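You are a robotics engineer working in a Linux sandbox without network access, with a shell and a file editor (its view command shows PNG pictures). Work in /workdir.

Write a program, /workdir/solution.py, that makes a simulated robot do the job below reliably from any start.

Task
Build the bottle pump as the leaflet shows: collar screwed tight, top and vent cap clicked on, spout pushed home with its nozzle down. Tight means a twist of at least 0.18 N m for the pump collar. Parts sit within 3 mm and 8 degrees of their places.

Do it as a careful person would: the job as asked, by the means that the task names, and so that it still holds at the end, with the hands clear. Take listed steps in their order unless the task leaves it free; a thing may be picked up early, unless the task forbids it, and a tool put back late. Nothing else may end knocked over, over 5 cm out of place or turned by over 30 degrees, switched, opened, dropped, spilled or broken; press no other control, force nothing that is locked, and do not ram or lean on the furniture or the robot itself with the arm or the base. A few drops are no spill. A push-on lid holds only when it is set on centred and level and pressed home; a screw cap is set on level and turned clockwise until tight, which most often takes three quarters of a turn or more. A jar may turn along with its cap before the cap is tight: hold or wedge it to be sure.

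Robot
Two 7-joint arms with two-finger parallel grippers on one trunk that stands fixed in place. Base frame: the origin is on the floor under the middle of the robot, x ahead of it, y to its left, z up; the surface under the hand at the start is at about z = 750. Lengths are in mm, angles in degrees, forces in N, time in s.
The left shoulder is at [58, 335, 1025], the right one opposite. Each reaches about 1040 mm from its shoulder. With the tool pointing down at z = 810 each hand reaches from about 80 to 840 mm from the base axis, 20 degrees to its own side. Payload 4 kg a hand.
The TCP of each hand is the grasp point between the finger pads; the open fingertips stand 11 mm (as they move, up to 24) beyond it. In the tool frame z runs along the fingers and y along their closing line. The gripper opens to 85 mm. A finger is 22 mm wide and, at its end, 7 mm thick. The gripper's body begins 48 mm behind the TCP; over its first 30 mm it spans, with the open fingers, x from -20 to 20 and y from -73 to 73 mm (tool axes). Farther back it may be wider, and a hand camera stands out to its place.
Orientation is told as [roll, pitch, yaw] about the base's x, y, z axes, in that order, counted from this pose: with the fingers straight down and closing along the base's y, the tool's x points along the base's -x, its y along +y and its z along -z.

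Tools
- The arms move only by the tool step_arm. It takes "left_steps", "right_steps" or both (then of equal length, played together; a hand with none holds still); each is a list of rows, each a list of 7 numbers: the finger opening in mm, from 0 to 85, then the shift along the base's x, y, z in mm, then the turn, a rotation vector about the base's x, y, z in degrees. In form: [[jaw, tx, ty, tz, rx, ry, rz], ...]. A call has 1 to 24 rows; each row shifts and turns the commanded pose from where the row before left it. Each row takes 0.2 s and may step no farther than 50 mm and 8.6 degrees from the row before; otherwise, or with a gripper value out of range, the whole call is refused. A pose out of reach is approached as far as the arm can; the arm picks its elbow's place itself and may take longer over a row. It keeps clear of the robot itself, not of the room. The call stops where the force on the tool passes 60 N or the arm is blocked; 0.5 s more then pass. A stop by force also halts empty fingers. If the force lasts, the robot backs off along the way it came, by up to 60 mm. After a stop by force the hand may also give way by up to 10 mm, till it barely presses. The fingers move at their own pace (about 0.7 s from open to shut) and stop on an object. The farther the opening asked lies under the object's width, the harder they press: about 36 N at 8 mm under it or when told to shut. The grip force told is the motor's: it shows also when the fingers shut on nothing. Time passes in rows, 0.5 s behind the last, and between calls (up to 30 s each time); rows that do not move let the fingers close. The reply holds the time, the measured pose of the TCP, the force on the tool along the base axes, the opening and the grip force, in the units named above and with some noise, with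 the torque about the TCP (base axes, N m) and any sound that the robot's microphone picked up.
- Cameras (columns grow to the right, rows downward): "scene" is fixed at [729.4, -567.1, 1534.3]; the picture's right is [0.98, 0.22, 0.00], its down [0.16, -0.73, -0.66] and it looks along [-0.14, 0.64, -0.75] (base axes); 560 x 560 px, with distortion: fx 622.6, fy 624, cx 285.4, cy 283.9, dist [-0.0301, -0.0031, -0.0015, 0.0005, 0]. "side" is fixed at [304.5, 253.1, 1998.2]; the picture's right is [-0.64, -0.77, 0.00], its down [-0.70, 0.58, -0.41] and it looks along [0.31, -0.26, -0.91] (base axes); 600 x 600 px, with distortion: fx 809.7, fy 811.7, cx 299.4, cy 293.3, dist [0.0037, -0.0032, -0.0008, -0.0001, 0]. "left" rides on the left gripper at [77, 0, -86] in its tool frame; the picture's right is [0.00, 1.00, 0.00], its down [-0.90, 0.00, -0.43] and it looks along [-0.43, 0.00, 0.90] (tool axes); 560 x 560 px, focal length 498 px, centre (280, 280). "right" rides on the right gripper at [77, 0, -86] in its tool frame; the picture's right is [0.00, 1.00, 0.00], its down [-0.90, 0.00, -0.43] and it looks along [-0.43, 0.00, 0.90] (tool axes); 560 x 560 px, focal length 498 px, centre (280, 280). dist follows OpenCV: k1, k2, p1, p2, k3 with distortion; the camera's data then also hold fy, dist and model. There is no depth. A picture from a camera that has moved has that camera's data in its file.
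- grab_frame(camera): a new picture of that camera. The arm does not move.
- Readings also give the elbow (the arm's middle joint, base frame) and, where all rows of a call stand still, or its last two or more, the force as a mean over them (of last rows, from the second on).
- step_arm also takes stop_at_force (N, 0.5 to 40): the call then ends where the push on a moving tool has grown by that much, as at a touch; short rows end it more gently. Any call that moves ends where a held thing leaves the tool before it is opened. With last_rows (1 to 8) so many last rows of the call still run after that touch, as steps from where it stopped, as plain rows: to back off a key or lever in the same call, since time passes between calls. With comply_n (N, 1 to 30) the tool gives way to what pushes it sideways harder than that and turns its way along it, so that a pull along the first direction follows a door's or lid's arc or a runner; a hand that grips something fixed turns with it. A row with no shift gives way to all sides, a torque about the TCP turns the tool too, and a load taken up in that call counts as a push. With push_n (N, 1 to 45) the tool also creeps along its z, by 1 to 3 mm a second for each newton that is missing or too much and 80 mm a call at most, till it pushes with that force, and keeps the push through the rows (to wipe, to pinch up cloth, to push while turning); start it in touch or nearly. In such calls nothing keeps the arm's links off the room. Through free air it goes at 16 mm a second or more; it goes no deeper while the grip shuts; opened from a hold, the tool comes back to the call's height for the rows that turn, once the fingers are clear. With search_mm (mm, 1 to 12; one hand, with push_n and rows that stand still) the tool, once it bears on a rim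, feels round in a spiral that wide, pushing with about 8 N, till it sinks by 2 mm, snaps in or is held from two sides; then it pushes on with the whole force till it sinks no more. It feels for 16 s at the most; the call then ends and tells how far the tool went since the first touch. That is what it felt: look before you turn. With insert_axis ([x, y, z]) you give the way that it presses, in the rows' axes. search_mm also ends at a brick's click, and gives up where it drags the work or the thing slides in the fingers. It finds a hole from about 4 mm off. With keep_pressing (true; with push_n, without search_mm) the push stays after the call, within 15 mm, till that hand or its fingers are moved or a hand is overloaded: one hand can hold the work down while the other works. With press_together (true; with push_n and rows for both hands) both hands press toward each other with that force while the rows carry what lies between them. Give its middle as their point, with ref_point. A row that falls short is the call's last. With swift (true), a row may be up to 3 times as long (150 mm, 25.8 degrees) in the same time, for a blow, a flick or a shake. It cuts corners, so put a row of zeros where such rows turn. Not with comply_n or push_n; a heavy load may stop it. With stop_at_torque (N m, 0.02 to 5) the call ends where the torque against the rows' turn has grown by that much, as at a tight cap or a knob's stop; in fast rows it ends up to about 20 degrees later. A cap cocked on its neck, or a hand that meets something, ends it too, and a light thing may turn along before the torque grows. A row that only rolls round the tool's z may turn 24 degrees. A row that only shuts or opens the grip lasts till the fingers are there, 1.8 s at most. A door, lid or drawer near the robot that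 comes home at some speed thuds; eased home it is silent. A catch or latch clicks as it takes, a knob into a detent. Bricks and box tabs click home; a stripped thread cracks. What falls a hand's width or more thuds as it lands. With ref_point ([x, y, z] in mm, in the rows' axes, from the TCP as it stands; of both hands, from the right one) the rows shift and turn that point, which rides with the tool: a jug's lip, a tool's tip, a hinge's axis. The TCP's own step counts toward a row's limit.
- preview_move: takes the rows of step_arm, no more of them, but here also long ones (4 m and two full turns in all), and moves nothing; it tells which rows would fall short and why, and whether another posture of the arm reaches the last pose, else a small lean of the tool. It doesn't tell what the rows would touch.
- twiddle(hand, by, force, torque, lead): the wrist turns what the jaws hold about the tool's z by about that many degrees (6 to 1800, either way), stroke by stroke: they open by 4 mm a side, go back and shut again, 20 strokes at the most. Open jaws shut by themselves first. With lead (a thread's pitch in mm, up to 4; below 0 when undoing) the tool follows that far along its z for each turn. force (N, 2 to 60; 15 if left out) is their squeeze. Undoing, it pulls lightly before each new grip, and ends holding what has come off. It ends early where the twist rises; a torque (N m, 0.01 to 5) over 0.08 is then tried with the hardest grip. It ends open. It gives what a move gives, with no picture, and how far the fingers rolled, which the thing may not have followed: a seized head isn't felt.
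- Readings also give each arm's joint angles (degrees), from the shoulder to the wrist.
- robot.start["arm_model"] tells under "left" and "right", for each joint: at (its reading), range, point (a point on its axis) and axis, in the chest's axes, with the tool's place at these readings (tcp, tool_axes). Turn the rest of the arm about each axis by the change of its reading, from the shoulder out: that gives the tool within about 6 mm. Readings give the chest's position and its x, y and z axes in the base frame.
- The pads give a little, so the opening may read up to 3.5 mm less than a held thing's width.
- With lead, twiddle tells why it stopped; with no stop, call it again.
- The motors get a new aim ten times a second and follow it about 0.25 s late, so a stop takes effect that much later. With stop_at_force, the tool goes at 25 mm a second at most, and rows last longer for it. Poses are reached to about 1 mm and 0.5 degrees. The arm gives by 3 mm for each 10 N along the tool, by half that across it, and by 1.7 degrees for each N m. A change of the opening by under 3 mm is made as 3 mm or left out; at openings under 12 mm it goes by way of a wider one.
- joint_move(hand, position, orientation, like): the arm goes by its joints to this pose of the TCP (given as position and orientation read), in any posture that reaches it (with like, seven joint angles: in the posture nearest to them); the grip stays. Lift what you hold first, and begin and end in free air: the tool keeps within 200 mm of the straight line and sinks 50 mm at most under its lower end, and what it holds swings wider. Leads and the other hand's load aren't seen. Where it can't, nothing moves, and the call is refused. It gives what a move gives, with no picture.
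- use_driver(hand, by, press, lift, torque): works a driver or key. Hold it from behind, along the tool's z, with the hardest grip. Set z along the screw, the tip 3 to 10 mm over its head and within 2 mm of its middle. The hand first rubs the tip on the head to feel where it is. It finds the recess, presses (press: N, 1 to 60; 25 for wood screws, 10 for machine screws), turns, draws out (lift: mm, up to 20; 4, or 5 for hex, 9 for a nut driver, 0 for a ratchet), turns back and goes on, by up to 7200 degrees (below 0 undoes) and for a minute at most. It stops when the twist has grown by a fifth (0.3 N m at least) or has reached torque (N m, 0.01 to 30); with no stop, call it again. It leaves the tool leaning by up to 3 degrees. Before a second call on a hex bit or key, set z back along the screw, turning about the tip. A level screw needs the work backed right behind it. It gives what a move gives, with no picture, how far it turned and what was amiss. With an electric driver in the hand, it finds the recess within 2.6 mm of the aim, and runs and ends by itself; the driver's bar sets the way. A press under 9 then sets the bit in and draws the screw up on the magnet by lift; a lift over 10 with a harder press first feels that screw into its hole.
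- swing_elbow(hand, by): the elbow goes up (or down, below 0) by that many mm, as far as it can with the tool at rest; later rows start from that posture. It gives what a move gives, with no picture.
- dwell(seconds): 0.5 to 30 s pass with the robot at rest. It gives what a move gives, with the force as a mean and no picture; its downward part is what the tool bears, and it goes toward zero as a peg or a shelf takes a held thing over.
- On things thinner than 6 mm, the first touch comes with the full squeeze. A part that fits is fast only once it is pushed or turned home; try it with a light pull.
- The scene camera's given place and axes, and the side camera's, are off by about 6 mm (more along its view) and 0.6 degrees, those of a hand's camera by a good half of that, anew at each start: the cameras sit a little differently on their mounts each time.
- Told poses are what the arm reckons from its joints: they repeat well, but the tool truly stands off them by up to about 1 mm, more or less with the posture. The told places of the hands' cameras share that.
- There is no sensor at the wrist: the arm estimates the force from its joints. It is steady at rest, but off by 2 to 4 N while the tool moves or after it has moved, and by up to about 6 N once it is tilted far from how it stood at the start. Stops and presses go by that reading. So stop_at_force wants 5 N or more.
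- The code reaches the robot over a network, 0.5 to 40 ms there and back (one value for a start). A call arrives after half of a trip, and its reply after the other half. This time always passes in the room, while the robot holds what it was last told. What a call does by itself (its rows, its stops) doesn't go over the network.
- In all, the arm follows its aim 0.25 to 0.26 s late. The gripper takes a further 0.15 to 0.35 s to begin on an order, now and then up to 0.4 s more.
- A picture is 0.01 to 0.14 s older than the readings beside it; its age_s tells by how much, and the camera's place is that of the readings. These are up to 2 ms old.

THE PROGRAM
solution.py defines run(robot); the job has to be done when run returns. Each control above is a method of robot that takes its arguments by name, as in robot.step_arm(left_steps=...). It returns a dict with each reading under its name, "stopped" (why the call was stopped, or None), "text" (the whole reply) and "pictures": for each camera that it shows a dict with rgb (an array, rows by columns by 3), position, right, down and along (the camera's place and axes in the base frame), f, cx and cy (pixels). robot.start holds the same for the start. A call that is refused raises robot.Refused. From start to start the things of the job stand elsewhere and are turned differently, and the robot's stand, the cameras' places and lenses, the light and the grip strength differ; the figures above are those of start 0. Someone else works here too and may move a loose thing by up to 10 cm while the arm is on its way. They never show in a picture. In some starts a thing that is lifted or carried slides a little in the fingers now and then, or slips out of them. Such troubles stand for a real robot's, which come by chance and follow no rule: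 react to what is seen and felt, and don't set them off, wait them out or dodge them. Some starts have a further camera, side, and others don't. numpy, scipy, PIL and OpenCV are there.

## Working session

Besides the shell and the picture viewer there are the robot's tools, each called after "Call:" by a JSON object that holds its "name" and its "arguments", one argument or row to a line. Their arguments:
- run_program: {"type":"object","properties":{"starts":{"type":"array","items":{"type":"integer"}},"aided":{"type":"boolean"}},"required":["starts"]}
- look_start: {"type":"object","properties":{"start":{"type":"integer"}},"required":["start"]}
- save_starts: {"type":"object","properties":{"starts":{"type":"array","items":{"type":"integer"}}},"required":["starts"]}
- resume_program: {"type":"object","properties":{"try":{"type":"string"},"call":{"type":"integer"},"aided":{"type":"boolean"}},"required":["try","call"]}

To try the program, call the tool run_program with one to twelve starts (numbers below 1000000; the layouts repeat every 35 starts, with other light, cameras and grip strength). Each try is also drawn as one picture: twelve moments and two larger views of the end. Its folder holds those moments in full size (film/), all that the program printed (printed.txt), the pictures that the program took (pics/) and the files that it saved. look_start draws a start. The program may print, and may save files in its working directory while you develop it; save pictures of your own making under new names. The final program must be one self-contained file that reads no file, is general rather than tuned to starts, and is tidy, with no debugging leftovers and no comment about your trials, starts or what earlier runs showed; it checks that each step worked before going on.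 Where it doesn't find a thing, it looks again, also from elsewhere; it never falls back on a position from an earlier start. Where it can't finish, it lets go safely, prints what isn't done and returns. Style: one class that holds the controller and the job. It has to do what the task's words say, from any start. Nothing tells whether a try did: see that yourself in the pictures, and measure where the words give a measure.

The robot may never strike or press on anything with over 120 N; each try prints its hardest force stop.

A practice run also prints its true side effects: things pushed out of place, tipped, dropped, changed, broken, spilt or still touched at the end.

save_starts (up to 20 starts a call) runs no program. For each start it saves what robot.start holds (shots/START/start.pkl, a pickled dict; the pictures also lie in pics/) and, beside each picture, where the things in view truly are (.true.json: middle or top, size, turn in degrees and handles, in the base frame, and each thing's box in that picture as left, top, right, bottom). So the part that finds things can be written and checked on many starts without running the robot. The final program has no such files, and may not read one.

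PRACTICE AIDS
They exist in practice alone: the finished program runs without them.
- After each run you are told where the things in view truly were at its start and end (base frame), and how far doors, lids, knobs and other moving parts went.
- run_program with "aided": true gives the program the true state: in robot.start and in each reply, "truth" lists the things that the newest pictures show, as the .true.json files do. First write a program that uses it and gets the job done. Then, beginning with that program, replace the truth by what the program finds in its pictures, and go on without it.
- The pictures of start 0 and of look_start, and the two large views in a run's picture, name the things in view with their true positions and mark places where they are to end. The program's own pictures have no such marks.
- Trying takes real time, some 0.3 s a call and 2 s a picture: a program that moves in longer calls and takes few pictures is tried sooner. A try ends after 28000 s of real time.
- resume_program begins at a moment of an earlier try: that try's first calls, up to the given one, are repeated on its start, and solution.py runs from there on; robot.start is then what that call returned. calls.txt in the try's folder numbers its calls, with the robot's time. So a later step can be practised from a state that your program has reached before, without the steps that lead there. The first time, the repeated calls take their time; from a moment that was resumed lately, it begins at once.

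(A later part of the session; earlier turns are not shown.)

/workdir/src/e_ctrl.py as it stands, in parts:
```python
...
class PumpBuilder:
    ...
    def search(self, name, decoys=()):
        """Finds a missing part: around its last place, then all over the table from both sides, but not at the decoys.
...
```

```bash
cd /workdir; cat > t.py <<'E'
import re,glob
n=0
for d in sorted(glob.glob('runs/0[34][0-9]_start*')):
    try: L=open(d+'/log.txt').read().split('\n')
    except: continue
    if any('SABOTAGE' in l for l in L) or not any('survey the' in l for l in L): continue
    n+=1; step=''; ev={}; lost=set()
    for l in L:
        if 'STEP' in l: step=l.split('STEP ')[1]
        m=re.search(r'the ([a-z ]+) has left',l)
        if m: lost.add(m.group(1))
        m=re.search(r'(\d+)s\]\s+MOVED (?:pump )?([a-z ]+) \[(.*?)\] to (\[.*?\]) tilt (\d+) yaw (\S+) (\S+)',l)
        if m and m.group(2) not in lost:
            v=[float(x) for x in m.group(3).split()]; k=(m.group(2),step); e=ev.setdefault(k,[0,0,m.group(1),'',float(m.group(6)),0]); e[0]+=v[0]; e[1]+=v[1]; e[3]=m.group(4); e[5]=float(m.group(7))
    for k,e in ev.items():
        if abs(e[0])+abs(e[1])>20 and not(k[0]!='body' and ('body',k[1]) in ev): print(d[5:],k,e)
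print(n)
E
./py t.py
```

```text
032_start3 ('body', 'stand the body between the arms') [-21.0, 67.0, '40', '[530. 121. 801.]', -166.0, -156.0]
033_start10 ('vent cap', 'click the vent cap on') [-95.0, -21.0, '218', '[ 77.  53. 149.]', -25.0, -83.0]
033_start3 ('top', 'click the top on') [86.0, -22.0, '600', '[ 593. -127.  767.]', -87.0, -91.0]
033_start8 ('spring', 'put the spring in') [-47.0, -61.0, '261', '[662. 322. 775.]', -150.0, -152.0]
034_start8 ('spring', 'put the spring in') [-42.0, -74.0, '236', '[667. 309. 775.]', -150.0, -142.0]
039_start11 ('body', 'stand the body between the arms') [25.0, -59.0, '56', '[ 584. -100.  801.]', 104.0, 110.0]
039_start11 ('body', 'click the top on') [-10.0, 13.0, '704', '[421.  10. 796.]', 83.0, 82.0]
039_start13 ('body', 'set up the left camera') [38.0, -68.0, '89', '[472. -68. 796.]', -95.0, -95.0]
039_start3 ('collar', 'put the collar on') [-20.0, 76.0, '410', '[614. -48. 764.]', 87.0, 79.0]
040_start17 ('spring cap', 'put the spring cap on') [-79.0, 60.0, '280', '[630.  89. 763.]', -116.0, -107.0]
040_start20 ('body', 'stand the body between the arms') [91.0, -26.0, '52', '[651.  42. 801.]', -52.0, -52.0]
040_start24 ('collar', 'put the collar on') [7.0, 82.0, '364', '[682. -49. 764.]', -89.0, -90.0]
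044_start35 ('spring', 'click the vent cap on') [39.0, 61.0, '150', '[754.  79. 775.]', -2.0, -15.0]
044_start37 ('collar', 'put the collar on') [3.0, 54.0, '375', '[ 700. -159.  764.]', -163.0, -159.0]
044_start43 ('body', 'stand the body between the arms') [24.0, -80.0, '54', '[647.  37. 801.]', -71.0, -69.0]
044_start44 ('spring', 'put the spring in') [-38.0, 84.0, '252', '[641. -11. 775.]', 17.0, 4.0]
045_start48 ('body', 'set up the left camera') [-42.0, -28.0, '79', '[387. -28. 796.]', -96.0, -95.0]
045_start52 ('body', 'click the vent cap on') [41.0, 61.0, '157', '[470.  60. 796.]', -94.0, -94.0]
045_start53 ('body', 'stand the body between the arms') [69.0, -42.0, '53', '[629. -16. 801.]', 80.0, 75.0]
045_start57 ('top', 'click the top on') [62.0, -18.0, '602', '[621. -58. 767.]', -81.0, -87.0]
63
```

```bash
cd /workdir && ls && wc -l src/*.py && cat b.sh && cat devrun.py
```

```text
H.pkl
M1.pkl
__pycache__
all.txt
b.sh
bench.py
bench2.py
dev.py
devrun.py
ds.py
dv.py
e.py
e1.py
e10.py
e11.py
e12.py
e13.py
e14.py
e15.py
e2.py
e20.py
e21.py
e22.py
e23.py
e3.py
e4.py
e5.py
e6.py
e7.py
e8.py
e9.py
ed.py
ev1.py
evg.py
evs.py
ex.py
fake.py
lg
mkplaces.py
mkx3.py
pics
py
runs
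sb.pkl
sb_a.py
sb_c.py
sb_e.py
sb_f.py
sb_list.py
sbc.log
sbc.pkl
sbf.pkl
shots
solution.py
src
src_bak3
src_bak4
src_bak5
src_bak6
src_bak7
st.py
start0
t.py
t1.py
t2.py
t3.py
util.py
v
valve.pkl
vv.py
x1.py
x2.py
x3.py
x4.py
xlib.py
   84 src/a_geom.py
  162 src/b_shapes.py
  179 src/c_vision.py
  390 src/d_find.py
  903 src/e_ctrl.py
    2 src/z_run.py
 1720 total
#!/bin/bash
cd /workdir; cat src/[a-y]_*.py devrun.py "$@" > solution.py; python3 -m py_compile solution.py
import pickle,time,sys
np.set_printoptions(suppress=True,linewidth=200)
_S=None; _LOG=[]; DROPS={}
def TN(name): return name if name in('vent cap','spring cap') else 'pump '+name
def note(*a,T=None,truth=None,picture=False):
    s=_S; out=[f'{x:.2f}' if isinstance(x,(float,np.floating)) else str(x) for x in a]
    if T is not None and TN(a[1]) in s.tr:
        t=s.tr[TN(a[1])]; out.append('err %s tilt %.0f/%d'%((apply(T,middle(a[1]))-t['centre']).round(1),angle(T[:3,2],Z),t['tilt']))
    elif T is not None: out.append('at %s tilt %.0f'%(apply(T,middle(a[1])).round(),angle(T[:3,2],Z)))
    if truth and TN(truth) in s.tr: out.append(str((s.tr[TN(truth)]['foot_top_z'],s.tr[TN(truth)]['yaw'])))
    line=f"[{s.ncall} p{s.npic} {s.state['time_s']:.0f}s] "+' '.join(out)
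    open('log.txt','a').write(line+'\n')
    if a[0] in('TROUBLE','HEARD'): print(line[:150])
class Dev(PumpBuilder):
    def __init__(s,robot):
        super().__init__(robot); s.tr={k['name']:k for k in robot.start.get('truth') or []}; s.ncall=0; s.npic=0; s.held=set(); s.drops=None
    def call(s,control,**a):
        r=super().call(control,**a); s.ncall+=1
        if s.load: s.held.add(TN(s.load.name))
        for k in s.state.get('truth') or []:
            o=s.tr.get(k['name']); s.tr[k['name']]=k
            if o and not(s.load and TN(s.load.name)==k['name']) and k['name'] not in map(TN,s.fitted):
                d=np.array(k['centre'])-o['centre']
                if np.linalg.norm(d)>4 and k['name'] not in s.held: note('   MOVED',k['name'],d.round(),'to',np.round(k['centre']),'tilt',k['tilt'],'yaw',o['yaw'],k['yaw'])
                s.held.discard(k['name'])
        if r: note('   stop',r[:110])
        if s.state.get('heard'): note('   heard',s.state['heard'])
        return r
    def can_play(s,h,steps):
        ok=super().can_play(h,steps); s.ncall+=bool(steps)
        if not ok: note('   no route',h)
        return ok
    def survey(s):
        super().survey()
        if 'leaflet' in s.places and 'pump leaflet' in s.tr: note('leaflet',(apply(s.places['leaflet'],[0,96.5,0])[:2]-s.tr['pump leaflet']['centre'][:2]).round())
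        else: note('leaflet','leaflet' in s.places,s.tr.get('pump leaflet',{}).get('centre'))
    def look(s,hand):
        v=super().look(hand); s.npic+=1
        p=dict(s.state['pictures'][hand]); p['rgb']=cv2.imencode('.png',p['rgb'])[1]
        pickle.dump(dict(p=p,hand=hand,l={k:x for k,x in s.state.items() if k!='pictures'},tr=s.tr,mount=s.mount,places=s.places,fitted=s.fitted,load=s.load and vars(s.load)),open(f'p{s.npic:03d}.pkl','wb'))
        return v
def run(robot):
    global _S
    _S=Dev(robot); t=time.time(); _S.build(); print('calls',_S.ncall,'pics',_S.npic,'real %.0f cpu %.0f'%(time.time()-t,time.process_time()))
```

```bash
cd /workdir && sed -n 1,460p src/e_ctrl.py
```

```text
# ------------------------------------------------------------ controller, job

HANDS = ("left", "right")
SIDE = {"left": 1, "right": -1}
OTHER = {"left": "right", "right": "left"}
TOWARD_RIGHT, TOWARD_LEFT = -95, 85
EASY_JOINTS = [0, 15, -10, 110, 5, 55, 0]
FOUND = 0.12
ATTEMPTS = 10


class PumpBuilder:
    """A step that goes wrong raises RuntimeError; persist() then takes stock and tries it again."""

    def __init__(self, robot):
        self.robot = robot
        self.state = robot.start
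        self.troubles = (RuntimeError, robot.Refused)
        self.shoulder = {hand: np.array(robot.start["arm_model"][hand]["point"][1]) + robot.start["chest position"]
                         for hand in HANDS}
        self.opening = {hand: 85.0 for hand in HANDS}
        self.mount = {hand: pose() for hand in HANDS}
        self.places = {}        # things on the table, in the base frame
        self.fitted = {}        # parts on the pump, in the body's frame
        self.clicked = set()    # parts that were heard to snap on
        self.missing = set()    # parts that are not where they were last seen
        self.strays = set()     # parts that have been missing, and may lie any way up
        self.load = None        # the part being carried: its hand, name and pose in the tool's frame
        self.steadying = False  # whether the right hand holds the pump
        self.choice = []        # the hand and pose chosen last
        self.unlucky = []       # choices that were followed by trouble
        self.least_merit = FOUND
        self.heard = ""
        self.survey_views = []

    # ---- readings and plain moves

    def call(self, control, **arguments):
        reply = getattr(self.robot, control)(**arguments)
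        self.state = {**self.state, "heard": "", **reply}
        self.heard += str(self.state["heard"])
        return reply.get("stopped")

    def tool(self, hand):
        R = Rotation.from_euler("xyz", self.state[hand + "_orientation"], degrees=True).as_matrix()
        return pose(self.state[hand + "_position"], R @ DOWN)

    def width(self, hand):
        return self.state[hand + "_gripper_width"]

    def force(self, hand):
        return np.array(self.state[hand + "_wrist_force"])

    def play(self, hand, steps, **options):
        """Runs (shift, turn) steps; returns why they were stopped, or None."""
        rows = [[float(v) for v in (self.opening[hand], *shift, *rotation)] for shift, rotation in steps]
        stopped = None
        while rows and not stopped:
            stopped, rows = self.call("step_arm", **{hand + "_steps": rows[:24]}, **options), rows[24:]
        if self.load and self.width(self.load.hand) < PARTS[self.load.name].width - 4.5:
            lost, self.load = self.load, None
            self.places[lost.name] = self.tool(lost.hand) @ lost.pose
            self.missing.add(lost.name)
            raise RuntimeError(f"the {lost.name} has left the fingers")
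        return stopped

    def carries(self, hand):
        return self.load is not None and self.load.hand == hand

    def rest(self, hand, rows=1):
        self.play(hand, [(np.zeros(3), np.zeros(3))] * rows)

    def jaws(self, hand, opening):
        self.opening[hand] = float(np.clip(opening, 0, 85))
        self.rest(hand)

    def open_if_empty(self, hand):
        if not self.carries(hand):
            self.opening[hand] = 85.0

    def is_at(self, hand, goal, mm, degrees):
        miss = inverse(self.tool(hand)) @ goal
        return np.linalg.norm(miss[:3, 3]) < mm and np.linalg.norm(turn_of(miss[:3, :3])) < degrees

    def follow(self, hand, steps, goal):
        """Plays steps that lead to the goal, and sees that the hand gets there."""
        stopped = self.play(hand, steps)
        if stopped or not self.is_at(hand, goal, 6, 4):
            raise RuntimeError(f"the {hand} hand did not get to {goal[:3, 3].round()} ({stopped or 'out of reach'})")

    def glide(self, hand, goal, pace=40.0):
        self.follow(hand, steps_through([self.tool(hand), goal], pace), goal)

    def creep(self, hand, goal):
        """Moves slowly along the tool to the goal; tells whether it got there before it touched anything."""
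        self.play(hand, steps_through([self.tool(hand), goal], 5), stop_at_force=8)
        return (goal[:3, 3] - self.tool(hand)[:3, 3]) @ goal[:3, 2] < 2.5

    def nudge(self, hand, shift, pace=40.0, **options):
        n = int(np.linalg.norm(shift) / pace) + 1
        return self.play(hand, [(np.asarray(shift, float) / n, np.zeros(3))] * n, **options)

    def settle(self, hand, goal, within=0.4):
        for _ in range(4):
            if not self.is_at(hand, goal, within, 0.5):
                self.glide(hand, goal)

    def can_play(self, hand, steps):
        """Asks the robot whether the arm can follow the steps."""
        size = len(steps) // 24 + 1
        rows = []
        for k in range(0, len(steps), size):
            R = np.eye(3)
            for _, rotation in steps[k:k + size]:
                R = turn(rotation) @ R
            rows.append([float(v) for v in (self.opening[hand], *sum(s for s, _ in steps[k:k + size]), *turn_of(R))])
        return not rows or "fall short" not in self.robot.preview_move(**{hand + "_steps": rows})["text"]

    # ---- moves among the things

    def things(self):
        return {**self.places, **{name: self.places["body"] @ T for name, T in self.fitted.items() if "body" in self.places}}

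    def cloud_without(self, name):
        return cloud_of({key: T for key, T in self.things().items() if key != name}, 3.0)

    def route(self, hand, *goals):
        """Steps over everything to the first goal, if the arm can follow them and go on to the other goals.

        The hand turns the way that does not wind the wrist up. A part is carried slowly, and no higher than need be.
        """
        start, goal, loaded = self.tool(hand), goals[0], self.carries(hand)
        sweep = wrap(bearing(goal[:3, 3] - self.shoulder[hand]) - bearing(start[:3, 3] - self.shoulder[hand]))
        long_way = abs(self.winding(hand, start) + tilt_and_twist(start, goal)[1] + sweep - self.winding(hand, goal)) > 180
        poses = self.raised(hand, between(start, goal, 29, long_way), loaded and "body" not in self.missing)
        steps = steps_through([start, *poses, goal], 16 if loaded else 40)
        return steps if self.can_play(hand, steps + steps_through(list(goals))) else None

    def raised(self, hand, poses, low=False):
        carried = hand_points(self.opening[hand])
        if self.carries(hand):
            carried = np.vstack([carried, apply(self.load.pose, surface(self.load.name, 6)[0])])
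        return lifted(poses, carried, cloud_of(self.things(), 4.0), low)

    def travel(self, hand, *goals):
        """Goes over everything to the first of the goals that the arm can reach."""
        for goal in goals:
            steps = self.route(hand, goal)
            if steps is not None:
                return self.follow(hand, steps, goal)
        raise RuntimeError(f"the {hand} arm has no way to where it is needed")

    def parked(self, hand):
        return pose((350, 380 * SIDE[hand], 1000), tool_axes(180))

    def park(self, hand):
        if not self.is_at(hand, self.parked(hand), 10, 10):
            self.open_if_empty(hand)
            self.travel(hand, self.parked(hand))

    def unwind(self, hand):
        """Parks an arm by its joints, in a posture that leaves each of them room to turn."""
        easy = np.abs(np.array(self.state[hand + "_joint angles"]) - EASY_JOINTS).max() < 60
        if not (easy and self.is_at(hand, self.parked(hand), 10, 10)):
            self.nudge(hand, Z * max(TABLE + 250 - self.tool(hand)[2, 3], 0))
            with suppress(self.robot.Refused):
                self.call("joint_move", hand=hand, position=self.parked(hand)[:3, 3].tolist(), orientation=[0, 0, 180], like=EASY_JOINTS)

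    def make_room(self, hand):
        """Takes the other arm out of the way."""
        if hand == "right":
            self.unsteady()
        if not self.steadying:
            self.park(OTHER[hand])

    def within_reach(self, hand, T):
        return NEAREST < np.linalg.norm(T[:3, 3] - WRIST * T[:3, 2] - self.shoulder[hand]) < REACH

    def winding(self, hand, T):
        """How far a tool pose twists the wrist from its middle."""
        easy = swing(-Z, T[:3, 2]) @ tool_axes(bearing(T[:3, 3] - self.shoulder[hand]) + 180)
        return turn_of(easy.T @ T[:3, :3])[2]

    def strain(self, hand, T):
        """How awkward a tool pose is for the arm; infinite if out of reach, or if the forearm would sweep low over the pump."""
        twist, wrist = abs(self.winding(hand, T)), apply(T, -WRIST * Z)
        crossing = wrist[2] < TABLE + 250 and SIDE[hand] * wrist[1] < 110
        reached = self.within_reach(hand, T) and self.within_reach(hand, shifted(T, 50 * (Z - T[:3, 2])))
        return (twist / 100) ** 2 if twist < 150 and reached and not crossing else np.inf

    def choose(self, name, options, width, margin, wanted=5.0, least=0.8):
        """The (cost, hand, tool pose) option that best combines a low cost, an easy posture and room for the hand.

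        The hand needs room both shut to the width and opened by the margin. Choices that ended in trouble cost more.
        """
        def alike(hand, T, choices):
            return sum(hand == other and np.abs(T - U)[:3, :3].max() < 0.3 and np.abs(T - U).max() < 25 for other, U in choices)

        queue = [(cost + self.strain(hand, T) + 2 * alike(hand, T, self.unlucky), k, None) for k, (cost, hand, T) in enumerate(options)]
        heapify(queue)
        everything, others = cloud_of(self.things(), 3.0), self.cloud_without(name)
        refused = []
        while queue and queue[0][0] < np.inf and len(refused) < 8:
            cost, k, gap = heappop(queue)
            _, hand, T = options[k]
            if alike(hand, T, refused):
                continue
            if gap is None:
                gap = min(clearance(T, width + margin, everything), clearance(T, width, others))
                if gap > least and clearance(T, width + 3, everything) > 0:
                    heappush(queue, (cost + 1.2 * max(wanted - gap, 0), k, gap))
                continue
            self.make_room(hand)
            if self.route(hand, T @ pose(-50 * Z), T) is not None:
                note("choose", hand, "cost %.1f gap %.1f yaw %.0f tilt %.0f" % (cost, gap, bearing(-T[:3, 0]), angle(T[:3, 2], -Z)))
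                self.choice = [(hand, T)]
                return hand, T
            refused.append((hand, T))
        return None, None

    # ---- looking

    def look(self, hand):
        self.rest(hand)
        self.call("grab_frame", camera=hand)
        return make_view(self.state["pictures"][hand], self.mount[hand], self.tool(hand), self.width(hand))

    def view_from_above(self, hand, x, y, height, ahead=0.0):
        """Looks down from over (x, y), or from as near to that as the arm reaches, at a point that far ahead of it."""
        outward = unit((np.array([x, y, 0]) - self.shoulder[hand]) * [1, 1, 0])
        eyes = [np.array([x, y, TABLE + height]) - back * outward for back in sorted(range(-200, 500, 40), key=abs)]
        goals = [camera_pose(eye, swing(-Z, (x + ahead, y, TABLE) - eye) @ tool_axes(180 - 90 * SIDE[hand], 25.5), 0) for eye in eyes]
        self.open_if_empty(hand)
        self.travel(hand, *[goal for goal in goals if self.within_reach(hand, goal)][:6])
        view = self.look(hand)
        if self.carries(hand):
            points = surface(self.load.name)[0]
            view.blockers.append(([box(points.min(0), points.max(0), "dark")], view.tool @ self.load.pose))
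        return view

    def survey(self):
        """Looks over the table and notes the furniture and the parts."""
        self.unwind("right")
        self.unwind("left")
        self.survey_views = [self.view_from_above("left", 620, y, 450, ahead)
                             for y, ahead in ((420, -20), (290, 70), (160, -20), (30, 70), (-100, 0))]
        self.places.update(find_furniture(self.survey_views))
        for name in PARTS:
            merit, T = find_part(self.survey_views, make_grid(*WORKSPACE, 2.5), name, attitudes(name), taken_by(self.places, name))
            note("survey", name, merit, T=T)
            if merit > FOUND:
                self.places[name] = T
        self.missing = set(PARTS) - set(self.places)

    def search(self, name, decoys=()):
        """Finds a missing part: around its last place, then all over the table from both sides, but not at the decoys.

        After a search in vain, a fainter likeness will do.
        """
        self.missing.add(name)
        self.strays.add(name)
        self.unsteady()
        rounds = [("left", [(x, y, 430) for y in (460, 240, 20)]) for x in (680, 400)]
        rounds += [("right", [(x, y, 430) for y in (20, -200, -420)]) for x in (680, 400)]
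        if name in self.places:
            x, y = apply(self.places[name], middle(name))[:2]
            hand = self.load.hand if self.load else "left" if y > -60 else "right"
            rounds.insert(0, (hand, [(x, y + 60, 380), (x, y - 60, 380)]))
        others, extras = (self.places, self.fittings()) if name == "body" else (self.things(), ())
        for hand, stations in rounds:
            self.make_room(hand)
            views = [self.view_from_above(hand, *station) for station in stations]
            spots = np.array(stations)[:, :2]
            grid = make_grid(spots.min(0) - 260, spots.max(0) + 260, 2.5)
            merit, T = find_stray(views, grid, name, np.vstack([taken_by(others, name), *decoys]), extras)
            note("search", name, merit, T=T)
            if merit > self.least_merit:
                self.places[name] = T
                self.missing.remove(name)
                if name == "body" and stands(T):
                    self.places[name] = upright(T)
                    self.strays.remove(name)
                return
        self.least_merit = max(0.75 * self.least_merit, FOUND / 2)
        raise RuntimeError(f"the {name} is nowhere to be seen")

    def fittings(self, without=None):
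        """The solids of the parts on the pump, in the body's frame."""
        return [Record(**{**vars(solid), "frame": T @ solid.frame})
                for name, T in self.fitted.items() for solid in SHAPES[name] if name not in ("spring", without)]

    def locate_pump(self, view, without=None):
        """Finds the pump near its last place, leaving a doubtful part out of account."""
        blockers = [(SHAPES[without], self.places["body"] @ self.fitted[without])] if without in self.fitted else []
        if self.load:
            blockers.append((SHAPES[self.load.name], view.tool @ self.load.pose))
        shape = SHAPES["body"] + self.fittings(without)
        T, support = fit([view], shape, self.places["body"], [4, 4, 0, 0, 0, 4], blockers=blockers)
        note("pump", "body", support, T=T)
        if support < 0.42 or not stands(T):
            self.missing.add("body")
            raise RuntimeError("the pump is not where it stood")
        self.places["body"] = T

    def locate_load(self, view):
        """Finds how the part sits in the fingers, where it may have swivelled or slid; if by much, it counts as fallen."""
        name, before, axes = self.load.name, view.tool @ self.load.pose, view.tool[:3, :3]
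        tips, tilt = apply(view.tool, Z * fingertip(PARTS[name].width)), 1 if name == "spring" else 4
        (T, support), slid = (fit_part([view], name, before, [1.5, 1, slide, 1, tilt, 1], axes, tips) for slide in (0.4, 5))
        if abs((slid[0] - before)[:3, 3] @ axes[:, 2]) > (3.5 if name == "spring" else 2) and slid[1] > support + 0.01:
            T, support = slid
        if support < 0.42:
            guesses = [moved(shifted(before, axes[:, 2] * slide), np.r_[0, 0, 0, 0, swivel, 0], axes, tips)
                       for slide, swivel in product((2, 10, 18), (-36, -18, 0, 18, 36))]
            far = max((fit_part([view], name, guess, [3, 1, 4, 1, 8, 1], axes, tips) for guess in guesses), key=lambda pair: pair[1])
            if far[1] > support + 0.1:
                T, support = far
        if name in self.strays and name in TWO_ENDED:
            reverse = fit_part([view], name, flipped(name, T), [1.5, 1, 2, 1, 4, 1], axes, tips)
            note("reverse", name, support, reverse[1])
            if reverse[1] > support + 0.05:
                T, support = reverse
        note("load", name, support, (inverse(view.tool) @ T - self.load.pose)[:3, 3].round(1), T=T)
        if support > 0.25:
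            self.load.pose = inverse(view.tool) @ T
            axis = 0 if name == "spout" else 2
            self.load.fallen |= angle(T[:3, axis], before[:3, axis]) > 15

    def sight_on_pump(self, name, T, back=0):
        """Looks down on the pump; returns the pose near T at which a part is seen there, or None."""
        hand = "left" if self.steadying else min(HANDS, key=lambda side: np.linalg.norm(self.tool(side)[:3, 3] - T[:3, 3]))
        self.make_room(hand)
        self.opening[hand] = 85.0
        R = tool_axes(bearing(-self.tool(hand)[:3, 0]))
        self.travel(hand, pose(np.r_[T[:2, 3], self.pump_top() + 42] - back * R[:, 0], R))
        view, on_body = self.look(hand), inverse(self.places["body"]) @ T
        self.locate_pump(view, without=name)
        body = self.places["body"]
        T, pump = body @ on_body, [(SHAPES["body"] + self.fittings(name), body)]
        T, support = fit_part([view], name, T, [0.6, 0.6, 2.5, 2, 2, 0], np.eye(3), T[:3, 3], pump)
        merit = np.sqrt(colour_share(view, name, T, pump)) * support ** 2
        note("seat", name, support, merit, (inverse(body @ on_body) @ T)[:3, 3].round(1), round(angle(T[:3, 2], Z)), T=T)
        return T if merit > FOUND else None

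    def pump_top(self):
        return cloud_of({name: T for name, T in self.things().items() if name == "body" or name in self.fitted})[:, 2].max()

    def calibrate(self, hand):
        """Learns how the hand's camera sits from four views of the body."""
        self.make_room(hand)
        self.opening[hand] = 85.0
        body, views = self.places["body"], []
        for yaw, lean, distance in ((90, 0, 190), (180, 25, 260), (240, -25, 200), (270, 0, 190)):
            R = tool_axes(bearing(body[:3, 3] - self.shoulder[hand]) + yaw, lean)
            self.travel(hand, camera_pose(body[:3, 3] + Z * 80, R, distance))
            views.append(self.look(hand))
        mount, body, support = fit_mount(views, SHAPES["body"], body)
        note("mount", "body", support, mount[:3, 3].round(1), turn_of(mount[:3, :3]).round(2), T=body)
        if support < 0.45:
            self.missing.add("body")
            raise RuntimeError("the body did not stand still for the camera")
        self.mount[hand], self.places["body"] = self.mount[hand] @ mount, body
        if hand == "left":
            for view in self.survey_views:
                view.camera = view.camera @ mount
            self.places.update(find_furniture(self.survey_views))
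            for name in set(PARTS) & set(self.places) - {"body"}:
                self.places[name] = refine(self.survey_views, name, self.places[name])[0]

    # ---- picking and laying down

    def plan_grasp(self, name, hands, target=None):
        """The hand, its pose and its opening for taking a part; the jaws open less where there is little room."""
        T = self.places[name]
        grasps = spout_grasps(T) if name == "spout" else standing_grasps(name, T) if stands(T) else fallen_grasps(name, T)
        toll = 8 if name in ("spout", "vent cap") else 0.5
        options = [(cost + toll * (hand == "right"), hand, G) for cost, G in grasps for hand in hands]
        if target is not None and stands(T):
            options = [(cost + self.strain(hand, target @ inverse(T) @ G), hand, G) for cost, hand, G in options]
        for limit, (margin, least, graze) in product((FUTILE, np.inf), ((23, 3, 0), (11, 2, 0), (7, 0.5, 1.5))[name != "body":]):
            raised = [(cost, hand, shifted(G, Z * graze)) for cost, hand, G in options if cost < limit]
            hand, goal = self.choose(name, raised, PARTS[name].width, margin, least=least)
            if hand:
                return hand, shifted(goal, -Z * graze), float(PARTS[name].width + margin)
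        if name in self.strays and apply(T, surface(name)[0])[:, 2].min() < TABLE + 20:
            self.push_clear(name)
        self.missing.add(name)
        raise RuntimeError(f"there is no way to take hold of the {name}")

    def push_clear(self, name):
        """Slides a part away from whatever leaves the fingers no room to take it."""
        options = [(cost, hand, T @ pose(R=turn(Z * twist))) for cost, T in pushes(name, self.places[name], self.cloud_without(name))
                   for hand in HANDS for twist in (0, 90, 180, 270)]
        hand, goal = self.choose(name, options, 0, 0, wanted=3)
        if hand:
            self.opening[hand] = 0.0
            self.travel(hand, shifted(goal, Z * 40))
            if self.creep(hand, goal):
                way = unit((apply(self.places[name], middle(name)) - goal[:3, 3]) * [1, 1, 0])
                self.nudge(hand, way * 45, 3, stop_at_force=10)
                self.nudge(hand, -way * 5)
            self.nudge(hand, Z * 60)

    def sightings(self, hand, name, stations, finder):
        """Looks at a part from each station (a list of tool poses that would do); tells whether it stayed where it was seen."""
        taken = taken_by(self.places if name == "body" else self.things(), name)
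        self.opening[hand], views = 85.0, []
        for station in stations:
            self.travel(hand, *station)
            views.append(self.look(hand))
            last = self.places[name]
            merit, T = finder(views, last, taken)
            note("inspect", name, merit, T=T)
            if merit < self.least_merit:
                self.missing.add(name)
                return False
            self.places[name] = T
        self.places[name] = settled(views, name, T, self.places.get("tray"))
        note("both", name, T=self.places[name])
        first, second = (apply(U, middle(name)) for U in (last, T))
        return np.linalg.norm(np.cross(second - first, unit(first - views[0].camera[:3, 3]))) < 6

    def inspect(self, name, target):
        """Two close looks on the way to a grasp; returns the hand that took them if the part is there."""
        hand, goal, _ = self.plan_grasp(name, HANDS, target)
        rise = (apply(self.places[name], surface(name)[0])[:, 2].max() - goal[2, 3] + 36) / -goal[2, 2]
        aside = 50 * np.sign((self.shoulder[hand] - goal[:3, 3]) @ goal[:3, 1])
        stations = [[goal @ pose((0, aside * share, -rise - 55 * share)) for share in shares] for shares in ((1, 0.6, 0.3), (0,))]
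        return self.sightings(hand, name, stations, lambda views, T, taken: find_again(views[-1:], name, T, taken)) and [hand]

    def inspect_stray(self, name, leans):
        """Looks at a part that may lie any way up, with the tool at each of the leans; returns the hands if it is there."""
        points, centre = apply(self.places[name], surface(name, 8.0)[0]), apply(self.places[name], middle(name))
        others = [(SHAPES[key], T) for key, T in self.things().items() if key not in (name, "tray")]
        hand = "left" if centre[1] > -60 else "right"
        self.make_room(hand)
        self.opening[hand] = 85.0

        def station(lean):
            distance = 135 + np.ptp(surface(name)[0], axis=0).max()
            poses = [self.raised(hand, [camera_pose(centre, tool_axes(yaw, lean), distance)])[0] for yaw in range(0, 360, 30)]
            return sorted(poses, key=lambda T: self.strain(hand, T) + T[2, 3] / 30 + 8 * hidden(points, apply(T, EYE), others).mean())

        def finder(views, T, taken):
            return find_stray(views, grid_around(name, T), name, taken, self.fittings() if name == "body" else (), close=True)

        return self.sightings(hand, name, [station(lean) for lean in leans], finder) and HANDS

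    def pick(self, name, target=None):
        """Takes a part with the hand that suits it, and that can bring it to the target pose if there is one."""
        self.unsteady()
        decoys = []
        for leans in ((25, -10), (-10, 25), (25, -10), (5, -15), (25, -10)):
            if name in self.missing:
                self.search(name, decoys[1:])
            hands = self.inspect_stray(name, leans) if name in self.strays else self.inspect(name, target)
            if hands:
                return self.grasp(name, *self.plan_grasp(name, hands, target))
            if name in self.missing:
                decoys.append(apply(self.places[name], surface(name)[0]))
```

```bash
cd /workdir && sed -n 461,903p src/e_ctrl.py; cat src/z_run.py
```

```text
        raise RuntimeError(f"the {name} does not stay where it is seen")

    def grasp(self, name, hand, goal, opening):
        spec, T = PARTS[name], self.places[name]
        over = goal @ pose(-Z * (apply(T, surface(name)[0])[:, 2].max() - goal[2, 3] + 30) / -goal[2, 2])
        self.opening[hand] = opening
        self.travel(hand, over)
        self.settle(hand, over, 0.7)
        if self.creep(hand, goal):
            self.jaws(hand, spec.width - 8)
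        note("grip", name, self.width(hand), self.state[hand + "_gripper_force"], "short %.1f" % ((goal[:3, 3] - self.tool(hand)[:3, 3]) @ goal[:3, 2]))
        if not -3.5 < self.width(hand) - spec.width < (1.6 if stands(T) or name == "spout" else 3):
            self.let_go(hand)
            self.missing.add(name)
            raise RuntimeError(f"the fingers missed the {name}")
        self.load = Record(hand=hand, name=name, pose=inverse(self.tool(hand)) @ T, fallen=name != "spout" and not stands(T))
        self.load.pose[1, 3] -= (inverse(self.tool(hand)) @ goal @ pose(Z * fingertip(spec.width)))[1, 3]
        del self.places[name]
        self.nudge(hand, 10 * (Z - goal[:3, 2]), 10)

    def let_go(self, hand, back=45):
        self.load = None
        self.jaws(hand, self.width(hand) + 11)
        self.nudge(hand, -self.tool(hand)[:3, 2] * back)

    def free_spots(self, centres, radius):
        """Those of the centres that have that much free table around them, else the freest."""
        points = cloud_of(self.things(), 4.0)[:, :2]
        rooms = [np.linalg.norm(points - centre, axis=1).min(initial=radius) for centre in centres]
        return [centre for centre, room in zip(centres, rooms) if room >= max(rooms)]

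    def lay_down(self, spots, ways):
        """Sets the carried part on the table at one of the spots, in one of the (cost, attitude) ways."""
        self.unsteady()
        hand, name = self.load.hand, self.load.name
        options = [(cost + 3 * drop, hand, shifted(resting(name, R, spot), Z * drop) @ inverse(self.load.pose))
                   for (cost, R), spot, drop in product(ways, spots, (0, 3, 8))]
        _, goal = self.choose(name, options, PARTS[name].width, 11, least=0)
        if goal is None:
            raise RuntimeError(f"there is no place to set the {name} down")
        self.travel(hand, shifted(goal, Z * 10))
        self.set_down()

    def set_down(self):
        """Lowers the carried part till the table bears it, and lets go."""
        hand, name = self.load.hand, self.load.name
        for _ in range(2):
            gap = apply(self.tool(hand) @ self.load.pose, surface(name)[0])[:, 2].min() - TABLE
            if gap > 2:
                self.nudge(hand, -Z * (gap + 8), 3, stop_at_force=7)
        T = self.tool(hand) @ self.load.pose
        note("laid", name, (apply(T, surface(name)[0])[:, 2].min() - TABLE).round(1), truth=name)
        self.places[name] = upright(T) if name == "body" and stands(T) else resting(name, T[:3, :3], apply(T, middle(name))[:2])
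        if name != "spout" and not stands(T):
            self.strays.add(name)
        self.let_go(hand)

    def lay_aside(self):
        """Puts the carried part where the left hand can take it in comfort, upright if it can be brought so."""
        name, held = self.load.name, self.load.pose
        spots = self.free_spots([np.array([x, y]) for y in (230, 280, 180, -180) for x in (430, 400, 370)], 85)[:4]
        if name == "spout":
            R = (self.tool(self.load.hand) @ held)[:3, :3]
            R = turn(-Z * bearing(R[:, 0])) @ R
            ways = [(abs(wrap(yaw + 135)) / 45, turn(Z * yaw) @ swing(R[:, 0], X) @ R) for yaw in range(0, 360, 45)]
        else:
            ways = [(0, turn(Z * yaw) @ pitched(held, 0)) for yaw in range(0, 360, 30)]
            ways += [(abs(pitch) / 3, turn(Z * yaw) @ pitched(held, pitch)) for yaw in (75, 105, 255, 285) for pitch in (90, -90, 180)]
        self.lay_down(spots, ways)

    def take(self, name, target=None):
        """Picks a part up as it stands; one that has fallen over is first stood up again."""
        for _ in range(5):
            if not self.load:
                self.pick(name, target)
            if not self.load.fallen:
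                return self.load.hand
            self.locate_load(self.look(self.load.hand))
            self.lay_aside()
        raise RuntimeError(f"the {name} does not stay upright")

    # ---- the steadying hand

    def steady(self, end):
        """The right hand holds the body by its outlet (end 1) or by the shelf opposite (end -1)."""
        if self.steadying:
            return
        body = self.places["body"]
        out = body[:3, 0] * end
        goal = grip_pose(body[:3, 3] + out * 33 + Z * (55 if end > 0 else 50), tool_axes(bearing(out), 70), 18)
        self.opening["right"] = 45.0
        self.travel("right", shifted(goal, out * 50))
        self.steadying = True
        if self.creep("right", goal):
            self.jaws("right", 0)
        note("steady", self.width("right"), self.state["right_joint angles"])
        if not 13 < self.width("right") < 23:
            self.missing.add("body")
            raise RuntimeError("the right hand missed the pump")

    def unsteady(self):
        if self.steadying:
            self.jaws("right", 45)
            self.steadying = False
            self.nudge("right", -self.tool("right")[:3, 2] * 60)
            self.park("right")

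    # ---- the steps of the job

    def stand_body(self, heading):
        """Stands the body on the free table between the arms, its outlet toward the heading."""
        self.take("body", pose((420, 0, TABLE), turn(Z * heading)))
        spots = self.free_spots([np.array([x, y]) for y in (0, -30, 30) for x in (430, 410, 390, 370, 350)], 85)
        self.lay_down(spots[:1], [(0, turn(Z * heading))])

    def over_seat(self, rise):
        """The tool pose, near the present one, that holds the carried part upright this far over its seat."""
        R, held = self.tool(self.load.hand)[:3, :3], self.load.pose
        R = swing(R @ held[:3, 2], Z) @ R
        return pose(apply(self.places["body"], PARTS[self.load.name].seat) + Z * rise - R @ held[:3, 3], R)

    def fetch(self, name):
        """Takes a part so that it can go onto the pump; returns the hand and its pose with the part in place."""
        for _ in range(3):
            hand = self.take(name)
            body, held = self.places["body"], self.load.pose
            if name == "spout":
                homes = [body @ OUTLET @ pose(-PLUG * X, turn(X * roll)) @ inverse(held) for roll in range(0, 360, 5)]
                options = [(angle(T[:3, 2], -Z) / 5, hand, T) for T in homes if held[0, 0] > 0]
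            else:
                seats = [body @ pose(PARTS[name].seat, turn(Z * yaw)) @ inverse(held) for yaw in range(0, 360, 10)]
                options = [((name == "vent cap") * angle(T[:3, 0], body[:3, 0]) / 20, hand, T) for T in seats]
            if hand == "left" or name not in ("spout", "vent cap"):
                _, goal = self.choose(name, options, PARTS[name].width, 8, wanted=3)
                if goal is not None:
                    return hand, goal
            self.lay_aside()
        raise RuntimeError(f"the {name} cannot be held the right way")

    def aim(self, hand):
        """Looks at the carried part and at the pump beside it."""
        view = self.look(hand)
        self.locate_load(view)
        self.locate_pump(view)
        if self.load.fallen:
            raise RuntimeError(f"the {self.load.name} has swivelled in the fingers")

    def put_on(self, name):
        """Puts a round part on its seat and sees that it stays there; one that sits askew is taken off again."""
        seat = PARTS[name].seat
        if name in self.missing and name in self.places and self.beside_seat(name, self.places[name]) < 20:
            self.retake(name, self.sight_on_pump(name, self.places["body"] @ pose(seat)))
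        if name not in self.fitted:
            self.lower_onto_seat(name)
        self.check_seat(name)

    def beside_seat(self, name, T):
        return np.linalg.norm((apply(T, middle(name)) - apply(self.places["body"], PARTS[name].seat))[:2])

    def retake(self, name, T):
        """Grips a part that was seen at T on the pump; if it was not seen, it has to be searched for."""
        self.places[name] = self.places["body"] @ pose(PARTS[name].seat) if T is None else T
        self.fitted.pop(name, None)
        self.missing.add(name)
        if T is not None:
            self.unsteady()
            self.grasp(name, *self.plan_grasp(name, HANDS))
            self.missing.remove(name)

    def lower_onto_seat(self, name):
        """Aims, and lowers a part till it bears; if it catches on a rim, tries again a little to the side."""
        spec = PARTS[name]
        hand, goal = self.fetch(name)
        rise = self.pump_top() - TABLE - spec.seat[2] + 6
        aside = -unit(goal[:3, 0] * [1, 1, 0]) * (24 + 0.6 * spec.width) - (self.places["body"][:3, :3] @ spec.seat) * [1, 1, 0]
        lookout = shifted(goal, aside + Z * (rise + 18))
        for attempt in range(6):
            self.travel(hand, lookout)
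            self.aim(hand)
            if name == "vent cap" and not self.steadying:
                self.steady(1)
                self.aim(hand)
            offset = turn(Z * 144 * attempt) @ X * 1.3 * (attempt > 0)
            self.glide(hand, shifted(self.over_seat(rise + 12), offset), 16)
            drop = 12 if name == "vent cap" else rise
            self.glide(hand, shifted(self.over_seat(drop), offset), 16)
            self.settle(hand, shifted(self.over_seat(drop), offset))
            self.heard = ""
            borne = self.nudge(hand, -Z * (drop + 6 + spec.press / 2), 3, stop_at_force=spec.press)
            T = inverse(self.places["body"]) @ self.tool(hand) @ self.load.pose
            gap = T[2, 3] - spec.seat[2]
            note("down", name, "gap %.1f" % gap, self.heard, self.force(hand), truth=name)
            if "snap" in self.heard:
                self.clicked.add(name)
            if name in self.clicked or (borne and gap < spec.slack):
                self.fitted[name] = pose(spec.seat, turn(Z * bearing(T[:3, 0])))
                return self.let_go(hand)
            self.nudge(hand, Z * (drop - gap), 16)
        self.lay_aside()
        raise RuntimeError(f"the {name} does not go down onto its seat")

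    def check_seat(self, name):
        """Looks, from two places if need be, whether a part sits level and fully down."""
        for back in (0, 45):
            T = self.sight_on_pump(name, self.places["body"] @ self.fitted[name], back)
            if T is not None:
                down = T[2, 3] - TABLE - self.fitted[name][2, 3] < (9 if name == "spring" else 4)
                if name in self.clicked or (down and self.beside_seat(name, T) < 3 and angle(T[:3, 2], Z) < 8):
                    return
        self.clicked.discard(name)
        self.retake(name, T)
        raise RuntimeError(f"the {name} does not sit on its seat")

    def twists(self):
        """The twist about the pump's axis that the two hands feel, as a mean."""
        self.rest("left", 5)
        felt = [self.state[hand + "_moment"][2] + np.cross(self.tool(hand)[:3, 3] - self.places["body"][:3, 3], self.force(hand))[2] / 1000
                for hand in HANDS]
        return np.array(felt)

    def screw_collar(self):
        """Turns the collar down stroke by stroke until both hands feel that it is tight."""
        spec, hand = PARTS["collar"], "left"
        self.make_room(hand)
        self.opening[hand] = 85.0
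        first = bearing(self.places["body"][:3, 0]) + 205

        def grip(height, yaw):
            return grip_pose(self.places["body"][:3, 3] + Z * (height + 6), tool_axes(yaw), spec.width)

        self.travel(hand, grip(165, first))
        self.locate_pump(self.look(hand))
        self.steady(-1)
        self.locate_pump(self.look(hand))
        self.opening[hand] = spec.width + 11
        self.glide(hand, grip(self.fitted["collar"][2, 3] + 20, first))
        if not self.creep(hand, grip(self.fitted["collar"][2, 3], first)):
            self.nudge(hand, Z * 70)
            raise RuntimeError("the fingers do not pass over the collar")
        for _ in range(18):
            height = self.fitted["collar"][2, 3]
            self.settle(hand, grip(height, first))
            slack = self.twists()
            self.jaws(hand, spec.width - 8)
            if abs(self.width(hand) - spec.width) > 3:
                self.let_go(hand, 70)
                raise RuntimeError("the fingers missed the collar")
            turned = 0
            for _ in range(6):
                sink = -Z * PITCH * 5 / 360 * (height > SCREWED)
                stopped = self.play(hand, [(sink, -Z * 5)] * round((120 - turned) / 5), stop_at_torque=0.6)
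                if stopped:
                    self.play(hand, [(np.zeros(3), -Z * 2)] * 3)
                felt = (self.twists() - slack) * [1, -1]
                turned = (first - bearing(-self.tool(hand)[:3, 0]) + 30) % 360 - 30
                note("stroke", round(turned), bool(stopped), felt.round(2), "h %.1f" % height, truth="collar")
                if felt.min() > 0.25 and felt.mean() > 0.35 and height < SCREWED + 4:
                    self.fitted["collar"][2, 3] = SCREWED
                    self.let_go(hand, 70)
                    return self.check_collar()
                if turned > 115 or not stopped:
                    break
            self.fitted["collar"][2, 3] = max(height - PITCH * turned / 360, SCREWED)
            self.jaws(hand, spec.width + 11)
        self.nudge(hand, Z * 85)
        raise RuntimeError("the collar does not get tight")

    def check_collar(self):
        T = self.sight_on_pump("collar", self.places["body"] @ self.fitted["collar"])
        if T is not None and T[2, 3] - TABLE > SCREWED + 3:
            self.fitted["collar"][2, 3] = T[2, 3] - TABLE
            raise RuntimeError("the collar is not all the way down")

    def outlet(self):
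        return self.places["body"] @ OUTLET

    def plug_in_spout(self):
        """Slides the spout most of the way into the outlet, whichever way its nozzle points."""
        hand, home = self.fetch("spout")

        def holding(depth):
            held, mouth = self.load.pose, self.outlet()
            R = swing(home[:3, :3] @ held[:3, 0], mouth[:3, 0]) @ home[:3, :3]
            return pose(apply(mouth, -depth * X) - R @ held[:3, 3], R)

        for attempt in range(6):
            self.travel(hand, camera_pose(apply(self.places["body"], (20, 55, 60)), home[:3, :3], 240))
            self.aim(hand)
            if not self.steadying:
                self.steady(-1)
                self.aim(hand)
            self.travel(hand, holding(-30))
            self.locate_load(self.look(hand))
            mouth = self.outlet()
            offset = mouth[:3, :3] @ turn(X * 137 * attempt) @ Z * 0.8 * np.sqrt(attempt)
            self.settle(hand, shifted(holding(-4), offset))
            self.nudge(hand, -mouth[:3, 0] * 22, 3, stop_at_force=10)
            T = inverse(mouth) @ self.tool(hand) @ self.load.pose
            note("plug", T[:3, 3].round(1), self.force(hand))
            if T[0, 3] < -14:
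                self.fitted["spout"] = OUTLET @ pose(T[0, 3] * X, swing(T[:3, 0], X) @ T[:3, :3])
                self.load = None
                self.jaws(hand, 30)
                return
            self.glide(hand, holding(-30))
        raise RuntimeError("the spout does not enter the outlet")

    def on_spout(self, roll):
        """The left hand's pose across the plugged-in spout, rolled about it."""
        T = self.outlet() @ pose((self.fitted["spout"][0, 3] - OUTLET[0, 3] + 58) * X, turn(X * roll))
        return T @ grip_pose(-7 * Z, tool_axes(180), PARTS["spout"].width)

    def check_spout(self):
        """Looks at the spout in the outlet; returns its depth and the turn of its nozzle from straight down."""
        self.opening["left"] = 50.0
        self.glide("left", shifted(self.on_spout(0), Z * 25))
        view, spout = self.look("left"), self.fitted["spout"]
        self.locate_pump(view, without="spout")
        del self.fitted["spout"]
        body = self.places["body"]
        pump = [(SHAPES["body"] + self.fittings(), body)]
        fits = [fit([view], SHAPES["spout"], body @ spout @ pose(R=turn(X * roll)), [4, 0.5, 0.5, 12, 2, 1.5], body[:3, :3], (20, 0, 0), pump)
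                for roll in range(0, 360, 30)]
        T, support = max(fits, key=lambda pair: pair[1])
        if support < 0.35:
            self.places["spout"] = T
            self.missing.add("spout")
            raise RuntimeError("the spout is not in the outlet")
        T = inverse(self.outlet()) @ T
        roll = turn_of(swing(T[:3, 0], X) @ T[:3, :3])[0]
        note("spout", "spout", support, T[:3, 3].round(1), "roll %.1f" % roll, T=self.outlet() @ T)
        self.fitted["spout"] = OUTLET @ pose(T[0, 3] * X, turn(X * roll))
        return -T[0, 3], roll

    def press_spout(self):
        """Pushes along the outlet till the right hand feels a firm push, then eases off; tells whether it felt one."""
        self.rest("left", 3)
        inward, idle, hardest = -self.outlet()[:3, 0], self.force("right"), 0
        for wanted in (15, 4):
            for _ in range(10):
                felt = (self.force("right") - idle) @ inward
                hardest = max(hardest, felt)
                note("bear", wanted, felt)
                if abs(wanted - felt) < 1.5:
                    break
                step = inward * np.clip(0.7 * (wanted - felt), -5, 5)
                self.play("left", [(step, np.zeros(3))] + [(np.zeros(3), np.zeros(3))] * 3)
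        self.fitted["spout"][0, 3] = OUTLET[0, 3] - PLUG
        return hardest > 10

    def push_spout_home(self):
        """Plugs the spout in, rolls its nozzle down and pushes it home, till it is both felt and seen to be there."""
        if "spout" not in self.fitted:
            self.plug_in_spout()
        else:
            self.travel("left", shifted(self.on_spout(0), Z * 25))
            self.check_spout()
            self.steady(-1)
        hand, pressed = "left", False
        for _ in range(10):
            depth, roll = self.check_spout()
            if pressed and abs(roll) < 5 and depth > PLUG - 1.5:
                return
            low, high = (next((side * lean for lean in (35, 22, 10)
                               if self.can_play(hand, steps_through([self.tool(hand), self.on_spout(side * lean)]))), 0) for side in (-1, 1))
            stroke = np.clip(roll, low - high, high - low)
            start = np.clip(stroke, low, high)
            self.opening[hand] = 26.0
            self.glide(hand, shifted(self.on_spout(start), -self.on_spout(start)[:3, 2] * 20))
            self.glide(hand, self.on_spout(start), 10)
            self.jaws(hand, 3)
            if abs(self.width(hand) - PARTS["spout"].width) > 3:
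                self.let_go(hand)
                raise RuntimeError("the fingers missed the spout")
            if abs(stroke) > 2:
                self.play(hand, steps_through([self.on_spout(start - stroke * k) for k in np.linspace(0, 1, 12)]))
                self.fitted["spout"] = self.fitted["spout"] @ pose(R=turn(-X * stroke))
            pressed = abs(roll) < 6 and self.press_spout()
            self.jaws(hand, 26)
            self.nudge(hand, -self.tool(hand)[:3, 2] * 20)
        raise RuntimeError("the spout does not go home with its nozzle down")

    # ---- the whole job

    def persist(self, step, *arguments):
        self.choice, self.unlucky, self.least_merit = [], [], FOUND
        for attempt in range(ATTEMPTS):
            try:
                if attempt and attempt % 3 == 0:
                    self.withdraw()
                if attempt:
                    self.unsteady()
                if "body" in self.missing:
                    self.search("body")
                return step(*arguments)
            except self.troubles as trouble:
                note("TROUBLE", trouble, picture=True)
                self.unlucky, self.choice = self.unlucky + self.choice, []
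                if attempt == ATTEMPTS - 1:
                    raise

    def build(self):
        steps = [("survey the table", self.survey),
                 ("stand the body between the arms", self.stand_body, TOWARD_RIGHT),
                 ("set up the left camera", self.calibrate, "left"),
                 ("set up the right camera", self.calibrate, "right"),
                 ("click the vent cap on", self.put_on, "vent cap"),
                 ("turn the body round", self.stand_body, TOWARD_LEFT),
                 ("put the valve in", self.put_on, "valve"),
                 ("put the spring in", self.put_on, "spring"),
                 ("put the spring cap on", self.put_on, "spring cap"),
                 ("put the bellows on", self.put_on, "bellows"),
                 ("put the collar on", self.put_on, "collar"),
                 ("screw the collar tight", self.screw_collar),
                 ("click the top on", self.put_on, "top"),
                 ("push the spout home, nozzle down", self.push_spout_home)]
        for k, (title, *step) in enumerate(steps):
            try:
                note("STEP", title)
                self.persist(*step)
            except self.troubles as trouble:
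                print(f"Stopped because {trouble}. Not done: {'; '.join(s[0] for s in steps[k:])}.")
                break
        else:
            print("The pump is built.")
        self.withdraw()
        if self.load:
            with suppress(*self.troubles):
                self.set_down()
            self.withdraw()

    def withdraw(self):
        """Lays down whatever is held and takes both hands up and away."""
        with suppress(*self.troubles):
            if self.load and "body" not in self.missing:
                self.lay_aside()
        for hand in HANDS:
            with suppress(*self.troubles):
                if hand == "right":
                    self.unsteady()
                self.park(hand)
            with suppress(*self.troubles):
                self.unwind(hand)
def run(robot):
    PumpBuilder(robot).build()
```

```bash
cd /workdir && cp -r src src_bak8 && ./b.sh && wc -l solution.py
```

```text
1762 solution.py
```

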